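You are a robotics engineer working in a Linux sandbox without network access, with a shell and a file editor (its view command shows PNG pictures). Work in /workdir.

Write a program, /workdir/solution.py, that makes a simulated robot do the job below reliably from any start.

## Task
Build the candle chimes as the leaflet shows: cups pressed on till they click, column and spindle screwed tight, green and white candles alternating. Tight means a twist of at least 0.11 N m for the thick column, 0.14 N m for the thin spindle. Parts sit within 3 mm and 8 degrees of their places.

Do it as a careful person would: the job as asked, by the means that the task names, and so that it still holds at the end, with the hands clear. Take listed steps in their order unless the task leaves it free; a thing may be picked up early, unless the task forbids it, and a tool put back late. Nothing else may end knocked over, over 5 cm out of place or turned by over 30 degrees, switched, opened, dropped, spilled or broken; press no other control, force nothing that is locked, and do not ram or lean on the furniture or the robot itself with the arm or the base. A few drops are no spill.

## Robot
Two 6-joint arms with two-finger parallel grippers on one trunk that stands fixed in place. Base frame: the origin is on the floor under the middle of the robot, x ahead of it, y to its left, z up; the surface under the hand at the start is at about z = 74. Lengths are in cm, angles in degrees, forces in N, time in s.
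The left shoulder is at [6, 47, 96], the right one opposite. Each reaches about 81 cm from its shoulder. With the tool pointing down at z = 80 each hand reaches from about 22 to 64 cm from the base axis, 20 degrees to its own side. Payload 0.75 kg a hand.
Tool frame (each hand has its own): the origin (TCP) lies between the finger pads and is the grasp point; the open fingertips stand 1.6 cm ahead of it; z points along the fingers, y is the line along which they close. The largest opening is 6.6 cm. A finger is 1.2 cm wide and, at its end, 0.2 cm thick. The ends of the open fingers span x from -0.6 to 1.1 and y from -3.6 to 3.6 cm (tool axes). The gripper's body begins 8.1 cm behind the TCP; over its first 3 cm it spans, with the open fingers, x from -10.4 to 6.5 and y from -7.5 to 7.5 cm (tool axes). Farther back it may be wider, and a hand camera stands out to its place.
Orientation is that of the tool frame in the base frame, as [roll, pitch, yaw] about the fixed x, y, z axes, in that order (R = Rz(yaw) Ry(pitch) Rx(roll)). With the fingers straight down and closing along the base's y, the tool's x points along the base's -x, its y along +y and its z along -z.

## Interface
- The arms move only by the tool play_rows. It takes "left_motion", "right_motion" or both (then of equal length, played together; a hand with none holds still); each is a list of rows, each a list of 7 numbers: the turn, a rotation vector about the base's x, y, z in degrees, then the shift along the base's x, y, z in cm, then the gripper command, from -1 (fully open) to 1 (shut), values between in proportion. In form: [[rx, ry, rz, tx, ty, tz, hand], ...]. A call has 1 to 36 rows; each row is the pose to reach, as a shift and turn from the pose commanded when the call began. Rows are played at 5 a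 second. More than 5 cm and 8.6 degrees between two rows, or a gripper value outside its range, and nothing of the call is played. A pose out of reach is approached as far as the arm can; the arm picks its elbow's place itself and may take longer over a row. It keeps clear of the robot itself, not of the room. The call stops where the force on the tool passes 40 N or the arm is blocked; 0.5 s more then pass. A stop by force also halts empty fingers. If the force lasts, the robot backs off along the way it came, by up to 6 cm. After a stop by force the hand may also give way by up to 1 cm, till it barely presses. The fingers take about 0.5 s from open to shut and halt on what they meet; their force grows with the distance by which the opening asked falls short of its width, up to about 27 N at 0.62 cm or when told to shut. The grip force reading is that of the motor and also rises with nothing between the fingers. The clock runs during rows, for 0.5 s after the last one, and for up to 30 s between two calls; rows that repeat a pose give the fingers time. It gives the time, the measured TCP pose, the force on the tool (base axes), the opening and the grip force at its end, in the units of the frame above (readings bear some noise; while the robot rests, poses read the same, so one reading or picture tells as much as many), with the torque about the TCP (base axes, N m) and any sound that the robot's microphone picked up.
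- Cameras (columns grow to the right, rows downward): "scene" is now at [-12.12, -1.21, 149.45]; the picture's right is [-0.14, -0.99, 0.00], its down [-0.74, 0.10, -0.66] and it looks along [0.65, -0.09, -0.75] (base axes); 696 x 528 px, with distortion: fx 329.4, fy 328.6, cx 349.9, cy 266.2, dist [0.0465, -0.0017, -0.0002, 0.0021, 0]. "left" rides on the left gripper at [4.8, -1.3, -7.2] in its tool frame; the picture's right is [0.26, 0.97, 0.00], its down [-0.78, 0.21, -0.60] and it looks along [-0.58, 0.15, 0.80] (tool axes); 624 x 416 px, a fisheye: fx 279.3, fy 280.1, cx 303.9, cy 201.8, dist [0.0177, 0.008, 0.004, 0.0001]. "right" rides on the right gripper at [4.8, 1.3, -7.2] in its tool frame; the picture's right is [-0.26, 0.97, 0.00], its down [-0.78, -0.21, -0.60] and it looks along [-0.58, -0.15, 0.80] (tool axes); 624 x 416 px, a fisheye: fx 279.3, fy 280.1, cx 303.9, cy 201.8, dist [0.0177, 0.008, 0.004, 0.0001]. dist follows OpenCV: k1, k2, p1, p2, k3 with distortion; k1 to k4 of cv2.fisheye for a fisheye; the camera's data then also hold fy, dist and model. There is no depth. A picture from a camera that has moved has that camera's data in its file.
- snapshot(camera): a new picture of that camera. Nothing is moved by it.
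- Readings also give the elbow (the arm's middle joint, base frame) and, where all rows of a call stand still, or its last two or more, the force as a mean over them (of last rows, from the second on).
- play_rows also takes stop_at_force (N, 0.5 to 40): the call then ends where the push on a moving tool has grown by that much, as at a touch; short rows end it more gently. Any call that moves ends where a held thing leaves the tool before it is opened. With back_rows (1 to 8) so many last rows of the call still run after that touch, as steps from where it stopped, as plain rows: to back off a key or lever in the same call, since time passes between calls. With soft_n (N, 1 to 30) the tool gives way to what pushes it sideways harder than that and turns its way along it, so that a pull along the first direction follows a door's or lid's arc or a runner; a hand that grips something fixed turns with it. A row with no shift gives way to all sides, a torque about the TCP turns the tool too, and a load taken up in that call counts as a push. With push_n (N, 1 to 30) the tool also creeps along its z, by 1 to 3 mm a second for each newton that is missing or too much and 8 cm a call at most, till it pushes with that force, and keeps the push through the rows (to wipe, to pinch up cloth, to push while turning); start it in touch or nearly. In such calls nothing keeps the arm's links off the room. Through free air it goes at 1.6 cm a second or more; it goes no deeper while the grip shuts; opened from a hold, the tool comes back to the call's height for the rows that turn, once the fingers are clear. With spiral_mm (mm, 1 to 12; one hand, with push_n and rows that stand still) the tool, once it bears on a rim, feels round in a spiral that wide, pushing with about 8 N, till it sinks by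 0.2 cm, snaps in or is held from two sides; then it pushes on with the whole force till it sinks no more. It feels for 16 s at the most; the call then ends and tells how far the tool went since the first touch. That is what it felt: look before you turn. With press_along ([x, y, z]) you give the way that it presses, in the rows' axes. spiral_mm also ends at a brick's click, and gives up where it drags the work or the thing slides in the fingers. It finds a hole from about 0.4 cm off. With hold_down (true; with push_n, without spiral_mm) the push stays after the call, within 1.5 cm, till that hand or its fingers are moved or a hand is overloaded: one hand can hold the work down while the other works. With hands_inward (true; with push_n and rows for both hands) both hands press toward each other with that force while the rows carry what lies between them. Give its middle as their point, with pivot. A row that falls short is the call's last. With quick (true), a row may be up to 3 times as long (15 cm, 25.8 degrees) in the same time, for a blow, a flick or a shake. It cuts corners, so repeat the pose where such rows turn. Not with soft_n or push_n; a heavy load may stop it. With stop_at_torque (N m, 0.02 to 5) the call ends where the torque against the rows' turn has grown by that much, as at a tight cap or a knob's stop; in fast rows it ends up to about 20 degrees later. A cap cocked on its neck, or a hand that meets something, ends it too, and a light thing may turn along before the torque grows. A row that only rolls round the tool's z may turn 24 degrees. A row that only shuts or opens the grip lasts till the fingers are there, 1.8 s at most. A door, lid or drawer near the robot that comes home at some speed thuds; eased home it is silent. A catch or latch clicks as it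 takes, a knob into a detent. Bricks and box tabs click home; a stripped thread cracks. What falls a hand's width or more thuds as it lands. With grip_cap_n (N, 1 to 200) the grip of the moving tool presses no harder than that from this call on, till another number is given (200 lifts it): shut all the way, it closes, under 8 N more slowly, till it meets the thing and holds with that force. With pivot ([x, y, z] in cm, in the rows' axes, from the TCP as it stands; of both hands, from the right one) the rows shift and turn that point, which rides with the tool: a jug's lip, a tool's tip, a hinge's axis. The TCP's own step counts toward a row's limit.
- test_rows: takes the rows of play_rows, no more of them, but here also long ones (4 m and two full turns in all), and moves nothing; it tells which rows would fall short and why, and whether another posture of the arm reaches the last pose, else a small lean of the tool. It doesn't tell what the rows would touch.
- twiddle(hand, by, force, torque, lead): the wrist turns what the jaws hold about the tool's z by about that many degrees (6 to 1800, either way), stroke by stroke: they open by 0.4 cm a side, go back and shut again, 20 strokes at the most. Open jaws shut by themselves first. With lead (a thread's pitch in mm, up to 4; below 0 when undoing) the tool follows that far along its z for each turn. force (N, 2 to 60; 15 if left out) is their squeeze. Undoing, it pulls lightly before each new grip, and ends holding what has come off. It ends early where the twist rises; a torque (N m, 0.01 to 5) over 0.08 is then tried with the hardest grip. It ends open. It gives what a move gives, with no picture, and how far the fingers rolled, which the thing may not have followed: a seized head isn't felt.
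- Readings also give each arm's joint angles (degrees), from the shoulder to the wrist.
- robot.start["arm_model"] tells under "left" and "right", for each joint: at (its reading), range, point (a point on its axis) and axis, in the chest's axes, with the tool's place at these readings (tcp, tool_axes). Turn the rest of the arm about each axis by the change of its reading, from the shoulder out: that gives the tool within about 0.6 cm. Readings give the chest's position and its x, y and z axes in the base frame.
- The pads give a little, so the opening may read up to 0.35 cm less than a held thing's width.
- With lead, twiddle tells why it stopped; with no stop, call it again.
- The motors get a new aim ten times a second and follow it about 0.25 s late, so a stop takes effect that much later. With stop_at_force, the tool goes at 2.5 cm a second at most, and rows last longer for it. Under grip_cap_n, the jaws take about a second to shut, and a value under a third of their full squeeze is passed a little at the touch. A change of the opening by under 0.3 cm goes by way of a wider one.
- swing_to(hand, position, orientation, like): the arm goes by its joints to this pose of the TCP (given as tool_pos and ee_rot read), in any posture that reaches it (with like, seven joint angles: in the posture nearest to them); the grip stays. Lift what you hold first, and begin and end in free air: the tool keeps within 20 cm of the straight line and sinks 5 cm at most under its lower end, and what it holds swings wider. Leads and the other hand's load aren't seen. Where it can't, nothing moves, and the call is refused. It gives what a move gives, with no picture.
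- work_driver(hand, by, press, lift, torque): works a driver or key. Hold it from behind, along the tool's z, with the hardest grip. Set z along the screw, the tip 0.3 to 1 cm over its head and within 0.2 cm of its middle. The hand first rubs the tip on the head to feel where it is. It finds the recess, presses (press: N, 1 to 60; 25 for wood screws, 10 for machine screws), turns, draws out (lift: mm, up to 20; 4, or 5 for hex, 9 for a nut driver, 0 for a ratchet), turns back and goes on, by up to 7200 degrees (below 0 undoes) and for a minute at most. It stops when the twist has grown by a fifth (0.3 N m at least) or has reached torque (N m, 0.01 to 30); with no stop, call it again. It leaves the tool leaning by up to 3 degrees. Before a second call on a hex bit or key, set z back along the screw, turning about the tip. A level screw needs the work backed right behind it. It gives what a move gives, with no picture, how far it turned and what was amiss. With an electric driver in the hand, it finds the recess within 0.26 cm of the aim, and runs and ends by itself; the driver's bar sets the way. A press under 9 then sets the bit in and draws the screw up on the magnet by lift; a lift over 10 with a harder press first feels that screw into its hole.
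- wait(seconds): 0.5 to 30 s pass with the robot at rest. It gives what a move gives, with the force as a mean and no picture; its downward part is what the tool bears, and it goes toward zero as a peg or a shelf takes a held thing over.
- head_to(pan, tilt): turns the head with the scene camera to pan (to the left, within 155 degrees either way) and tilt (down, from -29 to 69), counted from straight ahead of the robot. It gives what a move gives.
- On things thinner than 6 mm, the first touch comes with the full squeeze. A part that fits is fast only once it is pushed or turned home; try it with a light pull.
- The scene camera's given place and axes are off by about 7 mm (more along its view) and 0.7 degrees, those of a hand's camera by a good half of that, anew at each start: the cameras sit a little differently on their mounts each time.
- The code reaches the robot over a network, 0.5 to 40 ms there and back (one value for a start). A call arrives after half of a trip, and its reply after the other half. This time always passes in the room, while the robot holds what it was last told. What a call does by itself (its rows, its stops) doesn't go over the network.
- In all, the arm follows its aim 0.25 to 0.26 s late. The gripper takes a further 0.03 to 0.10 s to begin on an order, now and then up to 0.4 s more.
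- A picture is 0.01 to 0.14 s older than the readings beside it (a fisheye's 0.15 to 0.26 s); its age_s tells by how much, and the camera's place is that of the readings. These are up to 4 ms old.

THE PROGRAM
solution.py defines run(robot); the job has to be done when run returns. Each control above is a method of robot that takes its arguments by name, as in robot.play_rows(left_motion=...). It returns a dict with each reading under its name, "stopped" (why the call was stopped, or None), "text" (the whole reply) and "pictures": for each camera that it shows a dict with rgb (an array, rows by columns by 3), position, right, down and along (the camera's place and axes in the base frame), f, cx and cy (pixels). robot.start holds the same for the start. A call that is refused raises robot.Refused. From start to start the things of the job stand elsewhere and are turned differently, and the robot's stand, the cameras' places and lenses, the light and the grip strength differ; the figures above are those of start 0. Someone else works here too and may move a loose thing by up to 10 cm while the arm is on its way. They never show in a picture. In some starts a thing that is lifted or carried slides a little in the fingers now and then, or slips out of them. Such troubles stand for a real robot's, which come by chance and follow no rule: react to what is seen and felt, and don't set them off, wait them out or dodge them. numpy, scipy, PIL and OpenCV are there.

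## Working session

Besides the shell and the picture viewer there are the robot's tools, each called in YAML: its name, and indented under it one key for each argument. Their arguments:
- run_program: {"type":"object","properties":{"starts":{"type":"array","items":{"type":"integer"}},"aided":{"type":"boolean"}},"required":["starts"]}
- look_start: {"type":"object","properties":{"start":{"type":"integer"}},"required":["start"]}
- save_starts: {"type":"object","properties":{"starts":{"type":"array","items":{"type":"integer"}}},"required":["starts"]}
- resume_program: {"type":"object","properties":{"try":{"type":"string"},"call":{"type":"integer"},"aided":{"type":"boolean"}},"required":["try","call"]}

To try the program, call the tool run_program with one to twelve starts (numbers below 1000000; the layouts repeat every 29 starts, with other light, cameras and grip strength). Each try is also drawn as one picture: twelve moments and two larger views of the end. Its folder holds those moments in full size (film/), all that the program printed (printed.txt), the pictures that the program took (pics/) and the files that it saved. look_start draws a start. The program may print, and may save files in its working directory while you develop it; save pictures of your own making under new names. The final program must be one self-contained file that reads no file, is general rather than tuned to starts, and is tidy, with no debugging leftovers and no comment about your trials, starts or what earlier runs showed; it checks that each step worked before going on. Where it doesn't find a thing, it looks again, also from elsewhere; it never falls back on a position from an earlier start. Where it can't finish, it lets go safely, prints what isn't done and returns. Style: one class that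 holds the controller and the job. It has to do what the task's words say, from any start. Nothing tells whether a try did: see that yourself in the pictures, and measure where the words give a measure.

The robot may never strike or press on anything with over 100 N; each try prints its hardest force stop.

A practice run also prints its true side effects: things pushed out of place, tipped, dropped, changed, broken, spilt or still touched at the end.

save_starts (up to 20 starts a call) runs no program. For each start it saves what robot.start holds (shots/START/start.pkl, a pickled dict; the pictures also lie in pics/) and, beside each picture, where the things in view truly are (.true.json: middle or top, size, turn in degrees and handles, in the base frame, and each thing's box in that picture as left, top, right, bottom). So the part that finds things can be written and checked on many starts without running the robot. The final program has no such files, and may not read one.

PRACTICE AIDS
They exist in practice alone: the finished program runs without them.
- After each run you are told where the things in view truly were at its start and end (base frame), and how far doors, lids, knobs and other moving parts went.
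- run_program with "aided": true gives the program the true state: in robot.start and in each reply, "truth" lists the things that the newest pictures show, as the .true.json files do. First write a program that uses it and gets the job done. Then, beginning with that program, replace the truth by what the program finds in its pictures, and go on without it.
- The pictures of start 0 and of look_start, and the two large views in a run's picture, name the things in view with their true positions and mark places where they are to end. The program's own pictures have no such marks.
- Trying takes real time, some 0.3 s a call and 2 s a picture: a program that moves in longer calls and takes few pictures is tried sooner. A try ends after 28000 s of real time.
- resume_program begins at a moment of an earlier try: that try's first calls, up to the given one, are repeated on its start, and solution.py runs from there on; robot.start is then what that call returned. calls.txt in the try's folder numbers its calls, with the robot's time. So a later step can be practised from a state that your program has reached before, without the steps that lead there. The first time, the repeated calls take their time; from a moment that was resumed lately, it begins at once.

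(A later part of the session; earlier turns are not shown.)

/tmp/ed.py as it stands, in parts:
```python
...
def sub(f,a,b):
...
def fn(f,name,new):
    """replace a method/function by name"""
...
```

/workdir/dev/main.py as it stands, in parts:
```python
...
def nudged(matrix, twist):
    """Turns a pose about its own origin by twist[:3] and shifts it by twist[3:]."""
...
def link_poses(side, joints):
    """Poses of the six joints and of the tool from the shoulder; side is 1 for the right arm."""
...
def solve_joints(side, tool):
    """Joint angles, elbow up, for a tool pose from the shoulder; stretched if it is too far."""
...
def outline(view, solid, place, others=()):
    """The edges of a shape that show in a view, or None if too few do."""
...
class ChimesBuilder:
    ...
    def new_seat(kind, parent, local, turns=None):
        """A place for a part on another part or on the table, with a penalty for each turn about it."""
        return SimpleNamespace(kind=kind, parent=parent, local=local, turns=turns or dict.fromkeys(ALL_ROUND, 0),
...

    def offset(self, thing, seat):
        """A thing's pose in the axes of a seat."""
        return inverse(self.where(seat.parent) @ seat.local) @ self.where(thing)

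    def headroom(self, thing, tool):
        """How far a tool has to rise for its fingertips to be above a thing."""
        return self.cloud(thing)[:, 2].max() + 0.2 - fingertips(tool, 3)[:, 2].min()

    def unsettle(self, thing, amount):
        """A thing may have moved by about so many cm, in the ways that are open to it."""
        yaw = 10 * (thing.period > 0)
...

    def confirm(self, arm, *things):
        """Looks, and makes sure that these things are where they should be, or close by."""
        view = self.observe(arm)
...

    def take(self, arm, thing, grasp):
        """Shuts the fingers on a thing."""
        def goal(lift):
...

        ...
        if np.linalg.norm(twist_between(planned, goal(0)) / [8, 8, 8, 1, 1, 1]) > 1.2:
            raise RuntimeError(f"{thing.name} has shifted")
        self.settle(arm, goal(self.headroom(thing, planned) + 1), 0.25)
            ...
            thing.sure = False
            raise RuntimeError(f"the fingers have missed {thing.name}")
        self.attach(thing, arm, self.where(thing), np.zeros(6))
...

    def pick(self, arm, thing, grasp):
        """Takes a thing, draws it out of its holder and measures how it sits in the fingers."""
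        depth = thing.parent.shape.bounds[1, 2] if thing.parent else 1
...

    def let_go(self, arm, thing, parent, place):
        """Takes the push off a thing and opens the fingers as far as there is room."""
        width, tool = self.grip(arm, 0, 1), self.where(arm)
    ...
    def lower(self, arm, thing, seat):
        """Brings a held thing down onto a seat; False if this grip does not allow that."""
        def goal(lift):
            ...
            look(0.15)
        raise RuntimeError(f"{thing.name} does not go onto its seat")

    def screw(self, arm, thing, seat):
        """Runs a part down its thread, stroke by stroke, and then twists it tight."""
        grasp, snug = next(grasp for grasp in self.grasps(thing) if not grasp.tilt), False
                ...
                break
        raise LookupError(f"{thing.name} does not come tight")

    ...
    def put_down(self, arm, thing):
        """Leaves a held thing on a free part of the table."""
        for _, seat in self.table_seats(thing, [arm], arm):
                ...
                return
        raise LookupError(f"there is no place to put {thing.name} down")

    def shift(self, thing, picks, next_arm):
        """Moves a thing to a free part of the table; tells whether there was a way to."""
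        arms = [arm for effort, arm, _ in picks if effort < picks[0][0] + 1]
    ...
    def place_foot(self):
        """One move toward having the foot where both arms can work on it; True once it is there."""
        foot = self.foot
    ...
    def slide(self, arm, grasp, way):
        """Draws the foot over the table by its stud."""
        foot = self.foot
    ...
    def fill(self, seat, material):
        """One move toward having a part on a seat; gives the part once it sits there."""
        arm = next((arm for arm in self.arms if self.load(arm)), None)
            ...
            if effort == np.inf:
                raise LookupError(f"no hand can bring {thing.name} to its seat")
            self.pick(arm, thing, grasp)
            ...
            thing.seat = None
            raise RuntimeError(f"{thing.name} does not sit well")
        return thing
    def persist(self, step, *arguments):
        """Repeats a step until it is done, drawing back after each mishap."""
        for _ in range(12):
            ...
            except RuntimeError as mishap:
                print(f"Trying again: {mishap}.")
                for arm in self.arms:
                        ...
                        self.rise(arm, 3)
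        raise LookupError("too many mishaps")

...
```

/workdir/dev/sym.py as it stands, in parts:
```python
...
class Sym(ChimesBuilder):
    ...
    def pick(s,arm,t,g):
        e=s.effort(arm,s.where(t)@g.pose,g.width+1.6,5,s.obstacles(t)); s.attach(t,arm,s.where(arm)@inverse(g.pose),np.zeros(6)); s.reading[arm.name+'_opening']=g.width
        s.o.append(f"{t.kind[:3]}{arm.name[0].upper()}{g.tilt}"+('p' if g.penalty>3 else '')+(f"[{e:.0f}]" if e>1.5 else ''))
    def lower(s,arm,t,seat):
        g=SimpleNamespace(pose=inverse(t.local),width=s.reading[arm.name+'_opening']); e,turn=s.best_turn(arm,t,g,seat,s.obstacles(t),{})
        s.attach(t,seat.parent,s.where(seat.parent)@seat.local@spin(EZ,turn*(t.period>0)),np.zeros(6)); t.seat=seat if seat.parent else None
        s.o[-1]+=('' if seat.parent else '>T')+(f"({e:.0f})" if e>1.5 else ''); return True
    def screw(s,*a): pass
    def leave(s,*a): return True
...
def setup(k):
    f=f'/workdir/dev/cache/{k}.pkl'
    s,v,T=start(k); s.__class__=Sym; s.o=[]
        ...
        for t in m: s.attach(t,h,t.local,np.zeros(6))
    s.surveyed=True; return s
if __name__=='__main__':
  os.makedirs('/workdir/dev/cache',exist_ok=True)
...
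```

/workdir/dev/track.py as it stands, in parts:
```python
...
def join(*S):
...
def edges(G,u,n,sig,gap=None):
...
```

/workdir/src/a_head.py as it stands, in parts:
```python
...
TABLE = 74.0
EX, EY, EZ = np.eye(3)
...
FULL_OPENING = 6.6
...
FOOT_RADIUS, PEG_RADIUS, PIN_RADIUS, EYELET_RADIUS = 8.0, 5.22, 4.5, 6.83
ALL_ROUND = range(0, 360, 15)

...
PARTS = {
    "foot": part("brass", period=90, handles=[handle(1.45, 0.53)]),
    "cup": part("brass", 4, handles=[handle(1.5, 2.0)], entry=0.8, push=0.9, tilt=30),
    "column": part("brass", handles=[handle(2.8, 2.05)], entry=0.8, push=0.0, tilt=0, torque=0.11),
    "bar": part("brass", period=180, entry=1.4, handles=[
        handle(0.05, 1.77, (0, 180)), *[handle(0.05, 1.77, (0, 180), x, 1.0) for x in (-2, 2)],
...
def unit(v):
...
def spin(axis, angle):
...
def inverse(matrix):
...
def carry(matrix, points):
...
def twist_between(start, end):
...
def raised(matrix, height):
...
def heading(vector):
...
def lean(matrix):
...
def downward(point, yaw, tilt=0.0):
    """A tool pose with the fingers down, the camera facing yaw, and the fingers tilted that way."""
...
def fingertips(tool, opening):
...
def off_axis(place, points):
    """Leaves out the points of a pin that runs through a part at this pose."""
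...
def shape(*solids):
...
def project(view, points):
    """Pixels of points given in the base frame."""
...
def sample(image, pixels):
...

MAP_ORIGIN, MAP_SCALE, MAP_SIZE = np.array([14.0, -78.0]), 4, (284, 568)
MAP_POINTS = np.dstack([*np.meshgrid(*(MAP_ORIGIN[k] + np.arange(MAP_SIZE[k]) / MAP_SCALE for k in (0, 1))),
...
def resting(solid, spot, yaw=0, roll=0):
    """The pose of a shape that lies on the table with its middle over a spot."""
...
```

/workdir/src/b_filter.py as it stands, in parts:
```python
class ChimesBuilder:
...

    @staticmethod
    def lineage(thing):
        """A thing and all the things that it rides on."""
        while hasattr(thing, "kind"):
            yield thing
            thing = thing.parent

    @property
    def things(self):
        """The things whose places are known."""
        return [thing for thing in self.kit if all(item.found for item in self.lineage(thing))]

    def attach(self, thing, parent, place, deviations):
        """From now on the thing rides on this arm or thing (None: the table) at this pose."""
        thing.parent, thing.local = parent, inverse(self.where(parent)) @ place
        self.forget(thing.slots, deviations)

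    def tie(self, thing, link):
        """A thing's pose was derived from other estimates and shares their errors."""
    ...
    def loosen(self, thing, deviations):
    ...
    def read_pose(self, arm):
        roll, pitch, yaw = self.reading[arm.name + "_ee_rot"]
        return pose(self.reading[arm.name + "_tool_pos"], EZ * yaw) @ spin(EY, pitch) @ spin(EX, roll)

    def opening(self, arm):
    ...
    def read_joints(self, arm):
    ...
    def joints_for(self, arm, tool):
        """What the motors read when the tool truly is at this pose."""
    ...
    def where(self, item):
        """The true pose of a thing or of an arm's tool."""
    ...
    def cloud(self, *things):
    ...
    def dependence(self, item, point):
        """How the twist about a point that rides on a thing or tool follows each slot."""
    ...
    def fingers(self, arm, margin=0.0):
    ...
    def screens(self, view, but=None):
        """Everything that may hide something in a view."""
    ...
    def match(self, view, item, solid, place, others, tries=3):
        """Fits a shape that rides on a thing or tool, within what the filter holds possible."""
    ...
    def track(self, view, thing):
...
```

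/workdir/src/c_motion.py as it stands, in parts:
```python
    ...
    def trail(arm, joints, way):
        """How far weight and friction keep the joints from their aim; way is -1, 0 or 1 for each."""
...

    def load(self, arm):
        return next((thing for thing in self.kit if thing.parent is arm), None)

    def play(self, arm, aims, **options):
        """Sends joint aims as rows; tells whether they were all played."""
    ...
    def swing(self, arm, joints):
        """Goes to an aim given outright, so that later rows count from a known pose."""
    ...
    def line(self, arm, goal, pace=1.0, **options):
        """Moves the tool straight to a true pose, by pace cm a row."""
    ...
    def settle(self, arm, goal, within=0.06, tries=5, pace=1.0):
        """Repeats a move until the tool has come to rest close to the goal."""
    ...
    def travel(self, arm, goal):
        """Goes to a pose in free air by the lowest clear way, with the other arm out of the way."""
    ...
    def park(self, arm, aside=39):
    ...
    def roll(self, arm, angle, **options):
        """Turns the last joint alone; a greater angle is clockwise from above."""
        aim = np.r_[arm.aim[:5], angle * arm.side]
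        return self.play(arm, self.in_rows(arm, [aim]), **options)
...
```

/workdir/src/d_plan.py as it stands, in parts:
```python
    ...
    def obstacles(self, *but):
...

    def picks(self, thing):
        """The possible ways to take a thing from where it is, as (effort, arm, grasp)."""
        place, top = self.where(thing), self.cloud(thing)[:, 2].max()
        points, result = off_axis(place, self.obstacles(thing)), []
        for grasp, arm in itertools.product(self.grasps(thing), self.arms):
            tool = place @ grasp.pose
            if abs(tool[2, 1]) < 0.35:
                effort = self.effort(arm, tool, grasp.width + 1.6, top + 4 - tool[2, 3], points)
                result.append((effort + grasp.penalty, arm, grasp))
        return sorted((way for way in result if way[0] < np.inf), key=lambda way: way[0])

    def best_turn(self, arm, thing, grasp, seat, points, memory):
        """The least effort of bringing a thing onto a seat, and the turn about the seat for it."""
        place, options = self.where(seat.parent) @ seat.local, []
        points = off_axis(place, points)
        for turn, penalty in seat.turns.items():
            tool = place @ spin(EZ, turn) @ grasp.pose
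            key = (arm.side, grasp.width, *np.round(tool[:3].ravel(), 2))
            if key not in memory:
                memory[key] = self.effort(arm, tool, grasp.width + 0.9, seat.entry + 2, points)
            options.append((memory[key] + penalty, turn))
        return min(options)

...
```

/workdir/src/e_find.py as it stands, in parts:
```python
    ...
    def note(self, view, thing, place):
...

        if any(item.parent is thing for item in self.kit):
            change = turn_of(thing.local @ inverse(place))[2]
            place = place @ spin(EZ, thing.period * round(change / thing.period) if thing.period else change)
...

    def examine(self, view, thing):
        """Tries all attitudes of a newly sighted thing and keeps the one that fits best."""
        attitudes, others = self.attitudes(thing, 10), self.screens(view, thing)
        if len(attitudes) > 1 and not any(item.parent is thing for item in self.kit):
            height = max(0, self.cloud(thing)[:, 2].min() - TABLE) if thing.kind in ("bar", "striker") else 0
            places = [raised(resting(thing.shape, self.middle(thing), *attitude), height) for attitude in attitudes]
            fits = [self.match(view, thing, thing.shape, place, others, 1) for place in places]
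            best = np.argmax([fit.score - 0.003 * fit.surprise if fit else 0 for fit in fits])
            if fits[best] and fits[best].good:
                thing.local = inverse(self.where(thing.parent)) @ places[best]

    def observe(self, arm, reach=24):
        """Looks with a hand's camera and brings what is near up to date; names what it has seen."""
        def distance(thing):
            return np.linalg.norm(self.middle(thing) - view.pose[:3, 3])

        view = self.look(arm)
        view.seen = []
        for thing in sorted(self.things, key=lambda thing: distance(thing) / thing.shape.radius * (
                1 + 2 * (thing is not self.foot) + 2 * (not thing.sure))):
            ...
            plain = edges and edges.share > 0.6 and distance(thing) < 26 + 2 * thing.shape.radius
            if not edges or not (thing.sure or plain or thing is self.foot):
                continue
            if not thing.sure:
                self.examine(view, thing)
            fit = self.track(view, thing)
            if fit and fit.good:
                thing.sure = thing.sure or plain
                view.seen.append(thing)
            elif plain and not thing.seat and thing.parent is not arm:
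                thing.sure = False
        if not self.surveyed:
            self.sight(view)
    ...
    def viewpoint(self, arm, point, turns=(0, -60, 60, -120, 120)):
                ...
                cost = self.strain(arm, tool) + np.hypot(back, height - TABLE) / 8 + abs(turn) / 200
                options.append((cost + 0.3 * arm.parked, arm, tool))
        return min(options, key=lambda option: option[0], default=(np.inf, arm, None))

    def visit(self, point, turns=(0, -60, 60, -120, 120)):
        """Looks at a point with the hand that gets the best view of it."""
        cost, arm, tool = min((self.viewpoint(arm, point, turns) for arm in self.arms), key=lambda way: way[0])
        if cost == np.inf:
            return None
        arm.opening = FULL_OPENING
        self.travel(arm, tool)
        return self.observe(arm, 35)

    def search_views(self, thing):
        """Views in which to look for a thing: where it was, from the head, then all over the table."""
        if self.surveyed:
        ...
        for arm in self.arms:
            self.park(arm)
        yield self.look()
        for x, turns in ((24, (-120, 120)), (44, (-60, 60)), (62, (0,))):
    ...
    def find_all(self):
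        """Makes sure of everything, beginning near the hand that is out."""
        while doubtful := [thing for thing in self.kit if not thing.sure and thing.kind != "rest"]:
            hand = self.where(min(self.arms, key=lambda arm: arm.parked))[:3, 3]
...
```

```bash
cd /workdir; cat > /tmp/e2.py <<'E'
import sys; sys.path.insert(0,'/workdir/dev')
from ed import *
fn('d_plan.py','grasps','''
    @staticmethod
    def grasps(thing, tilts=(-30, -15, 0, 10, 20, 30, 40, 47, 54), twists=(0,)):
        """All ways to hold a thing, with the tool's pose in the thing's axes."""
        for grip in thing.handles:
            for yaw, twist, tilt in itertools.product(grip.yaws, twists, tilts):
                slant = np.radians(abs(tilt))
                point = (grip.offset, 0, grip.height + 0.4 * np.cos(slant) + 0.5 * np.sin(slant))
                pinch = (0.13 if thing.torque and not tilt else 0.3, 0, 1.2)
                yield SimpleNamespace(
                    pose=downward(point, yaw + twist, tilt) @ inverse(pose(pinch)), tilt=tilt,
                    width=grip.width, penalty=grip.penalty + (tilt / 45) ** 2 + 0.3 * (tilt < 0))

    def detour(self, arm, tool):
        """A small cost for bringing an arm out and for turning its wrist to a pose."""
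        return 0.3 * (arm.parked > 0) + abs(self.joints_for(arm, tool)[5] - arm.aim[5]) / 900
''')
fn('d_plan.py','picks','''
    def picks(self, thing):
        """The possible ways to take a thing from where it is, as (effort, arm, grasp)."""
        place, top = self.where(thing), self.cloud(thing)[:, 2].max()
        points, result = off_axis(place, self.obstacles(thing)), []
        for grasps in (self.grasps(thing), self.grasps(thing, range(-41, 55, 6), (-5, 0, 5))):
            for grasp, arm in itertools.product(grasps, self.arms):
                tool = place @ grasp.pose
                if abs(tool[2, 1]) < 0.35:
                    effort = self.effort(arm, tool, grasp.width + 1.6, top + 4 - tool[2, 3], points)
                    if effort < np.inf:
                        result.append((effort + grasp.penalty + self.detour(arm, tool), arm, grasp))
            result.sort(key=lambda way: way[0])
            if result and result[0][0] < 3:
                break
        return result
''')
sub('d_plan.py','''memory[key] = self.effort(arm, tool, grasp.width + 0.9, seat.entry + 2, points)''','''memory[key] = self.effort(arm, tool, grasp.width + 0.9, seat.entry + 2, points)
                if memory[key] < np.inf:
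                    memory[key] += self.detour(arm, tool)''')
sub('e_find.py','cost + 0.3 * arm.parked, arm','cost + 0.3 * (arm.parked > 0), arm')
fn('e_find.py','examine','''
    def examine(self, view, thing):
        """Tries all attitudes that a thing may have and keeps the one that fits best."""
        if thing.seat:
            places = [self.where(thing) @ spin(EZ, turn)
                      for turn in range(-thing.period // 2, thing.period // 2, 9)]
        elif self.riders(thing) or thing.parent in self.arms:
            return
        else:
            height = max(0, self.cloud(thing)[:, 2].min() - TABLE) * (thing.kind in ("bar", "striker"))
            places = [raised(resting(thing.shape, self.middle(thing), *attitude), height)
                      for attitude in self.attitudes(thing, 10)]
        if len(places) > 1:
            others = self.screens(view, thing)
            fits = [self.match(view, thing, thing.shape, place, others, 1) for place in places]
            best = np.argmax([fit.score - 0.003 * fit.surprise if fit else 0 for fit in fits])
            if fits[best] and fits[best].good:
                thing.local = inverse(self.where(thing.parent)) @ places[best]
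''')
sub('e_find.py','if any(item.parent is thing for item in self.kit):\n            change','if self.riders(thing):\n            change')
sub('b_filter.py','''    @property
    def things(self):''','''    def riders(self, item):
        return [thing for thing in self.kit if thing.parent is item]

    @property
    def things(self):''')
fn('c_motion.py','load','''
    def load(self, arm):
        return next(iter(self.riders(arm)), None)
''')
sub('e_find.py','''            if not thing.sure:
                self.examine(view, thing)
            fit = self.track(view, thing)
            if fit and fit.good:
                thing.sure = thing.sure or plain
                view.seen.append(thing)
''','''            if not thing.sure:
                self.examine(view, thing)
            fit = self.track(view, thing)
            if fit and fit.good:
                thing.sure = thing.sure or plain or bool(thing.seat)
                view.seen.append(thing)
                if thing.kind == "candle" and plain:
                    thing.material = wax_colour(view, fit.edges)
''')
sub('e_find.py','not (thing.sure or plain or thing is self.foot)','not (thing.sure or plain or thing.seat or thing is self.foot)')
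sub('a_head.py','''MAP_ORIGIN, MAP_SCALE,''','''def wax_colour(view, fit):
    """Whether a fitted candle is green or white."""
    points = fit.edges.points[fit.edges.rim] * [0.5, 0.5, 1]
    red, green, _ = np.median(sample(view.rgb, project(view, carry(fit.pose, points))[None])[0], 0)
    return "green" if green > 1.3 * red else "white"


MAP_ORIGIN, MAP_SCALE,''')
sub('e_find.py','wax_colour(view, fit.edges)','wax_colour(view, fit)')
fn('e_find.py','visit','''
    def visit(self, point, turns=(0, -60, 60, -120, 120)):
        """Looks at a point with the free hand that gets the best view of it."""
        cost, arm, tool = min((self.viewpoint(arm, point, turns) for arm in self.arms if not self.load(arm)),
                              key=lambda way: way[0])
        if cost == np.inf:
            return None
        arm.opening = FULL_OPENING
        self.travel(arm, tool)
        return self.observe(arm, 35)
''')
sub('e_find.py','''            self.park(arm)
        yield self.look()''','''            self.park(arm, 49)
        yield self.look()''')
sub('e_find.py','''            self.park(arm)
        view = self.look()''','''            self.park(arm, 49)
        view = self.look()''')
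sub('e_find.py','''while doubtful := [thing for thing in self.kit if not thing.sure and thing.kind != "rest"]:''','''while doubtful := [thing for thing in self.kit if not (thing.sure or thing.seat or thing.kind == "rest")]:''')
E
python3 /tmp/e2.py; cat > src/f_job.py <<'E'

    # ---- Handling parts ----

    @staticmethod
    def new_seat(kind, parent, local, turns=None, material=None):
        """A place for a part on another part or on the table, with a penalty for each turn about it."""
        return SimpleNamespace(
            kind=kind, parent=parent, local=local, turns=turns or dict.fromkeys(ALL_ROUND, 0),
            material=material, entry=PARTS[kind].entry if parent else 0, tilt=PARTS[kind].tilt if parent else 55)

    def offset(self, thing, seat):
        """A thing's pose in the axes of a seat."""
        return inverse(self.where(seat.parent) @ seat.local) @ self.where(thing)

    def headroom(self, thing, tool):
        """How far a tool has to rise for its fingertips to be above a thing."""
        return self.cloud(thing)[:, 2].max() + 0.2 - fingertips(tool, 3)[:, 2].min()

    @staticmethod
    def is_fast(thing):
        return bool(thing.seat) and thing.kind in ("cup", "column", "bar", "spindle")

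    def unsettle(self, thing, amount):
        """A thing may have moved by about so many cm, in the ways that are open to it."""
        yaw = 10 * (thing.period > 0)
        if thing.parent in self.arms:
            ways = [12, 12, yaw, 1, 0.5, 1]
        elif self.is_fast(thing):
            ways = [0, 0, yaw, 0, 0, 0]
        elif thing.seat:
            ways = [5, 5, 3 * yaw, 0.2, 0.2, 0.3]
        elif lean(self.where(thing)) > 4 or thing.parent:
            ways = [6, 6, 10, 1, 1, 0.3]
        else:
            ways = [0, 0, yaw, 1, 1, 0]
        self.loosen(thing, np.multiply(ways, amount))

    def jolt(self, amount):
        """The foot may have slid by about so many cm, and what can turn on it may have turned."""
        self.unsettle(self.foot, amount)
        for thing in self.kit:
            if thing.seat and thing.period and not (thing.kind == "bar" and self.riders(thing)):
                self.loosen(thing, [0.5, 0.5, 4, 0, 0, 0])
                thing.sure = False

    def confirm(self, arm, *things):
        """Looks, and makes sure that these things are where they should be, or close by."""
        view = self.observe(arm)
        for thing in things:
            for item in reversed(list(self.lineage(thing))):
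                if thing in view.seen or item in view.seen:
                    continue
                self.unsettle(item, 0.7)
                fit = self.track(view, item)
                if fit and not fit.good and fit.edges.share > 0.25 and not self.is_fast(item):
                    if item.parent is not arm:
                        self.lose(item)
                    raise RuntimeError(f"{item.name} is not where it was")
                item.sure = True

    def take(self, arm, thing, grasp):
        """Shuts the fingers on a thing."""
        def goal(lift):
            return raised(self.where(thing) @ grasp.pose, lift)

        planned = goal(0)
        headroom = self.headroom(thing, planned)
        arm.opening = grasp.width + 1.6
        self.travel(arm, goal(headroom + 2.5))
        self.unsettle(thing, 0.15)
        self.confirm(arm, thing)
        if np.linalg.norm(twist_between(planned, goal(0)) / [8, 8, 8, 1, 1, 1]) > 1.2:
            raise RuntimeError(f"{thing.name} has shifted")
        if np.linalg.norm(twist_between(self.where(arm), goal(0))[3:5]) > 0.3:
            self.settle(arm, goal(headroom + 1), 0.3)
        self.line(arm, goal(0.8), 1.5, rest=1)
        self.unsettle(thing, 0.03)
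        self.confirm(arm, thing)
        self.settle(arm, goal(0), 0.1 if thing.torque else 0.13, pace=0.4)
        width = self.grip(arm, 0)
        if abs(width - grasp.width) > min(0.5, 0.6 * grasp.width):
            self.grip(arm, grasp.width + 1.6)
            self.unsettle(thing, 0.7)
            thing.sure = False
            raise RuntimeError(f"the fingers have missed {thing.name}")
        self.attach(thing, arm, self.where(thing), np.zeros(6))
        self.unsettle(thing, 0.15)

    def pick(self, arm, thing, grasp):
        """Takes a thing, draws it out of its holder and measures how it sits in the fingers."""
        depth = thing.parent.shape.bounds[1, 2] if thing.parent else 1
        self.take(arm, thing, grasp)
        self.rise(arm, depth + 1.5, 0.8)
        self.confirm(arm, thing)

    def let_go(self, arm, thing, parent, place):
        """Takes the push off a thing and opens the fingers as far as there is room."""
        width, tool = self.opening(arm), self.where(arm)
        points = off_axis(place, self.obstacles(thing))
        points = points[points[:, 2] > fingertips(tool, width)[:, 2].min() + 0.1]
        self.attach(thing, parent, place, np.zeros(6))
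        if parent and thing.kind == "cup":
            # The grip is eased first, so that the hand cannot prise the cup off again.
            arm.opening = width + 0.45
            self.play(arm, [arm.aim])
        self.grip(arm, arm.opening, 1)
        self.grip(arm, width + (1.6 if self.clearance(arm, tool, width + 1.6, points) > 0.6 else 0.9))

    def lower(self, arm, thing, seat):
        """Brings a held thing down onto a seat; False if this grip does not allow that."""
        def goal(lift):
            return raised(self.where(seat.parent) @ seat.local @ spin(EZ, turn) @ inverse(thing.local), lift)

        def look(amount):
            self.unsettle(thing, amount)
            for item in self.lineage(seat.parent):
                self.unsettle(item, amount / 3)
            self.confirm(arm, thing, *list(self.lineage(seat.parent))[:1])
            return self.offset(thing, seat)[:3, 3]

        grasp = SimpleNamespace(pose=inverse(thing.local), width=self.opening(arm))
        effort, turn = self.best_turn(arm, thing, grasp, seat, self.obstacles(thing), {})
        screwed = thing.torque and seat.parent
        if effort == np.inf or screwed and lean(thing.local) < 175:
            return False
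        if screwed:
            turn += arm.side * self.joints_for(arm, goal(0))[5] + 155
        self.travel(arm, goal(seat.entry + 2))
        look(0.15)
        if seat.parent is None:
            self.line(arm, goal(-0.15), 0.4, free=False)
            return True
        for _ in range(4):
            self.settle(arm, goal(seat.entry + 0.6), 0.18)
            look(0.03)
            self.settle(arm, goal(seat.entry + 0.3), 0.08)
            clicks = self.clicks
            self.line(arm, goal(seat.entry - 1.2 if seat.entry > 2 else -thing.push), 0.3, free=False)
            miss = look(0.08)
            if seat.entry > 2 and np.hypot(*miss[:2]) < 0.35 and miss[2] < seat.entry - 0.6:
                self.line(arm, goal(-thing.push), 0.5, free=False)
                miss = look(0.08)
            for more in (0.5, 0.9):
                short = self.clicks == clicks if thing.kind == "cup" else miss[2] > 0.25
                if short and not screwed and miss[2] < seat.entry - 0.3:
                    self.line(arm, goal(-thing.push - more), 0.3, free=False)
                    miss = look(0.08)
            if screwed:
                home = np.hypot(*miss[:2]) < 0.17 and miss[2] < seat.entry + 0.1
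            elif thing.kind == "cup":
                home = self.clicks > clicks
            else:
                home = np.hypot(*miss[:2]) < 0.4 and miss[2] < 0.45
            if home:
                return True
            self.rise(arm, seat.entry + 1 - miss[2], 0.6)
            self.jolt(0.1)
            look(0.15)
        raise RuntimeError(f"{thing.name} does not go onto its seat")

    def screw(self, arm, thing, seat):
        """Runs a part down its thread, stroke by stroke, and then twists it tight."""
        grasp, snug = next(self.grasps(thing, (0,))), False
        height = self.offset(thing, seat)[2, 3]
        for _ in range(16):
            self.attach(thing, seat.parent, raised(self.where(seat.parent) @ seat.local, height), np.zeros(6))
            thing.seat = seat
            self.roll(arm, 163, stop_at_torque=thing.torque + 0.08 if snug else 0.09)
            stopped = "torque" in str(self.reading["stopped"])
            if stopped and snug:
                return
            snug = stopped
            self.let_go(arm, thing, seat.parent, raised(self.where(thing), -min(0.09, height)))
            self.roll(arm, -163)
            self.loosen(thing, [0.5, 0.5, 0, 0.02, 0.02, 0.06])
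            self.jolt(0.3)
            self.confirm(arm, self.foot, thing)
            height, yaw = self.offset(thing, seat)[2, 3], heading(-self.where(arm)[:2, 0])
            point = self.where(thing)[:3, 3] + EZ * grasp.pose[2, 3]
            self.settle(arm, downward(point, yaw) @ pose(-EX * (0.27 if snug else 0.13)), 0.1, 4)
            if abs(self.grip(arm, 0) - grasp.width) > 0.4:
                break
        raise LookupError(f"{thing.name} does not come tight")

    def leave(self, arm, thing, seat):
        """Lets go of a thing on its seat, draws back and looks at it."""
        local = self.offset(thing, seat)
        shift = local[:3, 3] * (0 if seat.parent else [1, 1, 0])
        place = self.where(seat.parent) @ seat.local @ pose(shift, EZ * heading(local[:2, 0]) * (thing.period > 0))
        self.let_go(arm, thing, seat.parent, place)
        if seat.parent:
            thing.seat = seat
            self.loosen(thing, np.multiply([1.5, 1.5, 0, 0.06, 0.06, 0.15], 0.4 if self.is_fast(thing) else 1))
            self.jolt(0.25 if thing.torque else 0.05)
        else:
            self.tie(thing, self.dependence(arm, place[:3, 3]) * np.c_[[0, 0, thing.period > 0, 1, 1, 0]])
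            self.unsettle(thing, 0.2)
        self.rise(arm, self.headroom(thing, self.where(arm)) + 1.5, 1.2)
        self.confirm(arm, thing)

    def sits_well(self, thing):
        local, middle = self.offset(thing, thing.seat), EZ * thing.shape.middle[2]
        return np.linalg.norm(carry(local, middle) - middle) < 0.3 and lean(local) < 8

    def put_down(self, arm, thing):
        """Leaves a held thing on a free part of the table."""
        for _, seat in self.table_seats(thing, [arm], arm):
            if self.lower(arm, thing, seat):
                self.leave(arm, thing, seat)
                return
        raise LookupError(f"there is no place to put {thing.name} down")

    def shift(self, thing, picks, next_arm):
        """Moves a thing to a free part of the table; tells whether there was a way to."""
        arms = [arm for arm in self.arms if any(way[1] is arm and way[0] < picks[0][0] + 1 for way in picks)]
        ways = [(*self.best_way(thing, picks, seat), penalty, seat)
                for penalty, seat in self.table_seats(thing, arms, next_arm)]
        effort, arm, grasp, _, seat = min(ways, key=lambda way: way[0] + way[3], default=[np.inf] * 5)
        if effort == np.inf:
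            return next_arm is not picks[0][1] and self.shift(thing, picks, picks[0][1])
        self.pick(arm, thing, grasp)
        if self.lower(arm, thing, seat):
            self.leave(arm, thing, seat)
        else:
            self.put_down(arm, thing)
        return True

    # ---- The steps of the leaflet ----

    def place_foot(self):
        """One move toward having the foot where both arms can work on it; True once it is there."""
        foot = self.foot
        self.find_all()
        self.work_place = self.choose_work_place()
        way = self.work_place - self.where(foot)[:3, 3]
        if np.linalg.norm(way) < 1.5 or foot.relays > 2:
            return True
        for thing in self.in_the_way(self.work_place):
            picks = self.picks(thing)
            screwing = min(self.arms, key=lambda arm: self.span(arm, self.work_place))
            if picks and self.shift(thing, picks, screwing if thing.torque else picks[0][1]):
                return False
        points = self.obstacles(foot)
        options = [(effort + sum(self.effort(arm, pose(way * share) @ self.where(foot) @ grasp.pose, 2, 3, points)
                                 for share in np.linspace(0.2, 1, 5)) / 3, arm, grasp)
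                   for effort, arm, grasp in self.picks(foot)]
        effort, arm, grasp = min(options, key=lambda option: option[0], default=[np.inf] * 3)
        if effort == np.inf:
            return True
        self.slide(arm, grasp, way)
        return False

    def slide(self, arm, grasp, way):
        """Draws the foot over the table by its stud."""
        foot = self.foot
        self.take(arm, foot, grasp)
        goal = pose(way + 0.8 * unit(way) - 0.2 * EZ) @ self.where(arm)
        self.line(arm, goal, 0.8, free=False)
        foot.relays += 1
        self.let_go(arm, foot, None, resting(foot.shape, self.middle(foot), heading(self.where(foot)[:2, 0])))
        self.unsettle(foot, 0.5)
        foot.sure = False
        self.rise(arm, 7)
        self.observe(arm)

    def fill(self, seat):
        """One move toward having a part on a seat; gives the part once it sits there."""
        self.find_all()
        arm = next((arm for arm in self.arms if self.load(arm)), None)
        if arm:
            thing = self.load(arm)
        else:
            spot = (self.where(seat.parent) @ seat.local)[:3, 3]
            thing = min((thing for thing in self.things if thing.kind == seat.kind and not thing.seat
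                         and seat.material in (None, thing.material)), default=None,
                        key=lambda thing: (-thing.relays, np.linalg.norm(self.middle(thing) - spot)))
            picks = thing and self.picks(thing)
            if not picks:
                raise LookupError(f"no hand can get at a {seat.kind}")
            effort, arm, grasp = self.best_way(thing, picks, seat)
            if effort > picks[0][0] + 3 and thing.kind != "striker":
                any_grasp = [(grasp.penalty, arm, grasp) for grasp in self.grasps(thing) for arm in self.arms]
                least, next_arm, _ = self.best_way(thing, any_grasp, seat)
                detour = 3 + 5 * thing.relays + 4 * (thing.kind == "candle")
                if effort > picks[0][0] + least + detour and self.shift(thing, picks, next_arm):
                    thing.relays += 1
                    return None
            if effort == np.inf:
                raise LookupError(f"no hand can bring {thing.name} to its seat")
            self.pick(arm, thing, grasp)
        clicks = self.clicks
        if not self.lower(arm, thing, seat):
            self.put_down(arm, thing)
            return None
        if thing.torque:
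            self.screw(arm, thing, seat)
        self.leave(arm, thing, seat)
        if not (self.clicks > clicks if thing.kind == "cup" else thing.torque or self.sits_well(thing)):
            self.attach(thing, None, self.where(thing), [2, 2, 2, 0.1, 0.1, 0.1])
            thing.seat = None
            raise RuntimeError(f"{thing.name} does not sit well")
        return thing

    def square_bar(self, bar, spindle):
        """Pushes the clamped bar round with two open fingers till it lies between the cups.

        It is only ever pushed clockwise, which cannot undo a thread.
        """
        def surplus():
            return (heading(self.offset(bar, bar.seat)[:2, 0]) + 5) % 90 - 5

        if surplus() < 4:
            return True
        arm = min(self.arms, key=lambda arm: self.span(arm, self.middle(bar)) + 2 * (arm.parked > 0))
        tool = min((downward(self.where(bar)[:3, 3], heading(self.where(bar)[:2, 0]) + turn)
                    @ pose((-0.3, 0, -1.6)) for turn in (-30, 150)),
                   key=lambda tool: abs(arm.side * self.joints_for(arm, tool)[5] + 65))
        arm.opening = 5.4
        self.travel(arm, raised(tool, 11))
        self.settle(arm, raised(tool, 2), 0.25, pace=1.5)
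        self.settle(arm, tool, 0.1, pace=0.5)
        self.grip(arm, arm.opening, 1)
        slack = 24
        for _ in range(4):
            self.roll(arm, arm.side * arm.aim[5] + surplus() + slack, stop_at_torque=0.45)
            self.jolt(0.2)
            self.confirm(arm, self.foot, bar)
            slack = 0
            if surplus() < 2.5:
                break
        self.roll(arm, arm.side * arm.aim[5] - 20)
        self.rise(arm, self.headroom(spindle, self.where(arm)) + 1.5)
        self.jolt(0.05)
        self.confirm(arm, self.foot, bar)
        return False

    def persist(self, step, *arguments):
        """Repeats a step until it is done, drawing back after each mishap."""
        for _ in range(12):
            try:
                if result := step(*arguments):
                    return result
            except RuntimeError as mishap:
                print(f"Trying again: {mishap}.")
                for arm in self.arms:
                    if not arm.parked:
                        self.rise(arm, 3)
        raise LookupError("too many mishaps")

    def mount(self, kind, parent, shift, turns=None, material=None):
        return self.persist(self.fill, self.new_seat(kind, parent, pose(shift), turns, material))

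    def build(self):
        foot = self.foot
        crosswise = {turn: 1.5 * abs(np.cos(np.radians(turn))) ** 0.3 for turn in ALL_ROUND}
        self.persist(self.survey)
        self.persist(self.place_foot)
        pegs = [carry(spin(EZ, angle), [PEG_RADIUS, 0, 0.8]) for angle in range(45, 360, 90)]
        side = min(self.arms, key=lambda arm: arm.parked).side
        cups = [self.mount("cup", foot, peg)
                for peg in sorted(pegs, key=lambda peg: side * carry(self.where(foot), peg)[1])]
        column = self.mount("column", foot, EZ * 1.4)
        # The bar is to lie between the cups, in the direction that leaves most room for the candles.
        # It is laid on short of that, since the spindle draws it along as it comes tight.
        toward = heading(carry(inverse(self.where(column)), self.arms[0].shoulder[:3, 3]))
        bar = self.mount("bar", column, EZ * 6.2, {
            turn + BAR_LEAD: 3 * np.sin(np.radians(turn - toward)) ** 2 for turn in range(0, 360, 90)})
        spindle = self.mount("spindle", column, EZ * 6.8)
        self.persist(self.square_bar, bar, spindle)
        for x in (-PIN_RADIUS, PIN_RADIUS):
            self.mount("bell", bar, (x, 0, 0.6))
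        for cup in cups:
            angle = heading(carry(inverse(self.where(bar)), self.middle(cup)))
            self.mount("candle", cup, EZ * 1.3, material="green" if angle % 180 < 90 else "white")
        wheel = self.mount("wheel", spindle, EZ * 6.4, {turn + heading(bar.local[:2, 0]): penalty
                                                        for turn, penalty in crosswise.items()})
        for x in (-EYELET_RADIUS, EYELET_RADIUS):
            self.mount("striker", wheel, (x, 0, -5.3), crosswise)
E
cat > /tmp/e3.py <<'E'
import sys; sys.path.insert(0,'/workdir/dev')
from ed import *
sub('a_head.py','ALL_ROUND = ','BAR_LEAD = 40\nALL_ROUND = ')
sub('c_motion.py','''        aim = np.r_[arm.aim[:5], angle * arm.side]''','''        if not arm.in_step and arm.opening:
            self.swing(arm, self.read_joints(arm))
        aim = np.r_[arm.aim[:5], angle * arm.side]''')
E
python3 /tmp/e3.py; sh dev/build.sh; cd dev; sed -i 's/    def screw(s,\*a): pass/    def screw(s,*a): pass\n    def square_bar(s,bar,sp): bar.local=bar.local@spin(EZ,-BAR_LEAD); return True\n    def sits_well(s,t): return True/; s/t.seat=seat if seat.parent else None$/t.seat=seat if seat.parent else None; s.clicks+=1; arm.aim=s.joints_for(arm,s.where(seat.parent)@seat.local@spin(EZ,turn)@g.pose); arm.parked=0; s.arms[arm.side<0].parked=39/; s/    s.surveyed=True; return s/    for a in s.arms: a.aim=s.read_joints(a)\n    s.surveyed=True; return s/' sym.py; export OMP_NUM_THREADS=1; (python3 sym.py 9 20 25 16 > /tmp/sym_a.txt 2>&1 &) ; python3 sym.py 1 3 19 24 > /tmp/sym_b.txt 2>&1; sleep 20; cat /tmp/sym_a.txt /tmp/sym_b.txt
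```

```text
9 16s [ 31. -70.  58.] cupR0>T FOOTR20>[38.  4.] cupL20 cupR10 cupL0 cupL0 colL0 barR30(2) spiR-35[3]>T(2) spiL0 belR40 belR-30(2) canL-30(3) canL10 canL-15 canL-15 wheR20 strR-15p strR37p
20 18s [ 25. -62.  62.] belR0>T FOOTL10>[33.  2.] cupL10 cupL-15 cupL-15 cupL-15 colL0 barL-41p spiR30>T(3) spiL0 belR0 belR30>T belL10 canL20 canL20 canL-15 canL10 wheR-15 strL47 strR25p
25 17s [ 30. -66.  62.] nospindle colL0>T barL10>T FOOTR30>[38.  3.] cupL20 cupL10 cupL0 cupL-15 colL0 barL0 spiR40[2]>T spiL0 belR20 belR30 canL-15 canL10 canL10 canL30(2) wheR-15 strR37p strR25p
16 26s [ 23. -72.  56.] nospindle cupL0>T FOOTR0>[31.  2.] cupL0 cupL0 cupL0 cupL10 colL0 barR1p spiR30>T spiR0 belR0 belR40>T belL10 canL-30 canL40(2) canL-30 canL30 wheR-15 strR20 strR10
1 21s [ 26. -72.  58.] cupL0>T belR0>T FOOTR10>[33.  2.] cupL10 cupL30 cupL0 cupR49[5]>T cupL0 colL20>T colL0 barR0 spiL0 belR0>T belL20 belR0 canL20 canL20 canL10 canL10 wheR10 strR25p strR31p
3 20s [ 27. -74.  51.] cupR0>T cupL0>T barL10>T FOOTR10>[34.  3.] cupL0 cupL0 cupR10 cupR30 colL0 barL0 spiR0 belR0>T belL20 belR0 canL20 canL20 canL20 canL-15 wheR20 strR37 strR37
19 18s [ 31. -66.  62.] cupL10>T FOOTR30>[38.  4.] cupL0 cupL0 cupL10 cupL-15 colL0 barR20(2) spiR40>T spiL0 belR0>T belL20 belR10 canL30 canL30 canL-30(4) canL-30(4) wheR30 strR25[2] strR37(2)
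24 14s [ 26. -65.  62.] cupL0>T FOOTL20>[34.  4.] cupL0 cupL0 cupL0 cupL10 colL20>T colL0 barR30(2) spiR0(2) belR10 belR20 canL20 canL20 canL10 canL10 wheR20 strR40(2) strR20
```

```bash
cd /workdir/dev; cat sc.py; cat > mock.py <<'E'
"""kinematic mock: smoke test of all code paths"""
from sym import *
class Rob:
    class Refused(Exception): pass
    def __init__(r,s): r.s=s; r.start=s.reading; r.rd=dict(s.reading); r.cmd={a.name:inverse(a.shoulder)@s.read_pose(a) for a in s.arms}; r.n=0; r.strokes=0; r.rd['time']=0; r.T={}
    def set(r,a,aim,way):
        q=aim+r.s.trail(a,aim,way); T=a.shoulder@link_poses(a.side,q)[-1]
        r.rd[a.name+'_tool_pos']=T[:3,3]; r.rd[a.name+'_ee_rot']=[heading((T[2,2],T[2,1])),-np.degrees(np.arcsin(T[2,0])),heading(T[:2,0])]
    def swing_to(r,hand,position,orientation,like):
        a=r.s.arms[hand=='right']; aim=np.delete(like,2); r.cmd[hand]=link_poses(a.side,aim)[-1]; r.set(a,aim,0); r.rd.update(stopped=None,heard=None,text=''); r.rd['time']+=1; return dict(r.rd)
    def play_rows(r,left_motion=None,right_motion=None,**o):
        a=r.s.arms[left_motion is None]; M=np.array(left_motion or right_motion); assert 0<len(M)<=36 and abs(M[:,6]).max()<=1; base=last=r.cmd[a.name]; r.n+=1
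        for m in M:
            T=nudged(base,m[:6]); d=twist_between(last,T); z=abs(d[:3]@T[:3,2]); n=np.linalg.norm(d[:3])
            assert np.linalg.norm(d[3:])<5 and (n<8.6 or (n-z<.01 and n<24 and np.linalg.norm(d[3:])<.01)),d; last=T
        r.cmd[a.name]=last; aim=solve_joints(a.side,last); q=r.s.read_joints(a); t0=r.s.trail(a,aim,0); dr=t0-r.s.trail(a,aim,1)
        r.set(a,aim,np.clip((aim+t0-q)/dr,-1,1)); r.rd.update(stopped=None,heard=None,text=''); dt=.5+.2*len(M); r.rd['time']+=dt
        f=sys._getframe(2); k=[]
        while f and len(k)<4: k.append(f.f_code.co_name); f=f.f_back
        k=next((x for x in ('park','cross','settle','roll','grip','rise','line') if x in k),'x'); r.T[k]=r.T.get(k,0)+dt
        w=(1-M[-1,6])*3.3; r.rd[a.name+'_opening']=w if w>.01 else r.s.w
        L=r.s.load(a)
        if L and L.kind=='cup' and M[-1,5]<-1: r.rd['heard']='snap'
        if o.get('stop_at_torque',1)<.4:
            r.strokes+=1
            if r.strokes in(7,8,22,23): r.rd['stopped']='torque'
        elif 'stop_at_torque' in o:
            b=next(t for t in r.s.kit if t.kind=='bar'); b.local=b.local@spin(EZ,-(heading(b.local[:2,0])%90))
        return dict(r.rd)
    def snapshot(r,camera): r.n+=1; return r.start
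class Mock(ChimesBuilder):
    def survey(s):
        for a in s.arms: s.park(a,49)
        s.visit(s.middle(s.foot)); return True
    def take(s,arm,t,g): s.w=g.width; super().take(arm,t,g); s.o.append(f"{t.kind[:3]}{arm.name[0].upper()}{g.tilt}")
    def match(s,view,item,solid,place,others,tries=3):
        e=outline(view,solid,place,others)
        return e and SimpleNamespace(good=True,score=1-abs(place-s.where(item)).sum()*.01,surprise=0,edges=e,pose=place)
    def learn(s,view,fit): return fit
if __name__=='__main__':
  import main
  for k in map(int,sys.argv[1:]):
    s=setup(k); s.__class__=Mock; s.robot=Rob(s); t0=time.time()
    main.wax_colour=lambda v,f: next(t.material for t in s.things if np.allclose(s.where(t),f.pose))
    try: s.build()
    except LookupError as e: s.o.append('FAIL '+repr(e))
    print(k,'%.0fs'%(time.time()-t0),'sim %.0f'%s.reading['time'],'calls',s.robot.n,{k:round(v) for k,v in s.robot.T.items()},' '.join(s.o),flush=True)
E
export OMP_NUM_THREADS=1; (python3 mock.py 9 > /tmp/sym_a.txt 2>&1 &) ; python3 mock.py 2 2>&1 | tail -20; sleep 5; tail /tmp/sym_a.txt
```

```text
from off import *
import json
def start(k):
    st=pickle.load(open(f'/workdir/shots/{k}/start.pkl','rb')); s=ChimesBuilder(SimpleNamespace(start=st)); v=s.view_of(st['pictures']['scene'],None)
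    T=json.load(open(f'/workdir/shots/{k}/pics/000_scene.true.json')); T=T if isinstance(T,list) else T['things']
    return s,v,T
if __name__=='__main__':
    ims=[]
    for k in range(0,29,2):
        s,v,T=start(k); c=project(v,np.array([[45,-8,74.]]))[0]; ims.append(crop(v.rgb,c,480,220,1.2,False))
    mont(ims,3,tags=range(0,29,2))
2 39s sim 682 calls 482 {'park': 54, 'cross': 225, 'settle': 83, 'line': 82, 'grip': 76, 'rise': 68, 'x': 3, 'roll': 85} cupR20 fooR0 cupR0 cupL10 cupL10 cupR0 colL30 colR0 barR0 spiR0 belR0 belR0 canR30 canR20 canL10 canL10 wheR0 strR10 strR0
9 37s sim 693 calls 483 {'park': 71, 'cross': 218, 'line': 84, 'settle': 81, 'grip': 76, 'rise': 69, 'x': 3, 'roll': 85} cupR0 fooR20 cupL20 cupR10 cupL0 cupL0 colL0 barR30 spiR-35 spiL0 belR40 belR-30 canL30 canL10 canL-15 canL-15 wheR20 strR25 strR43
```

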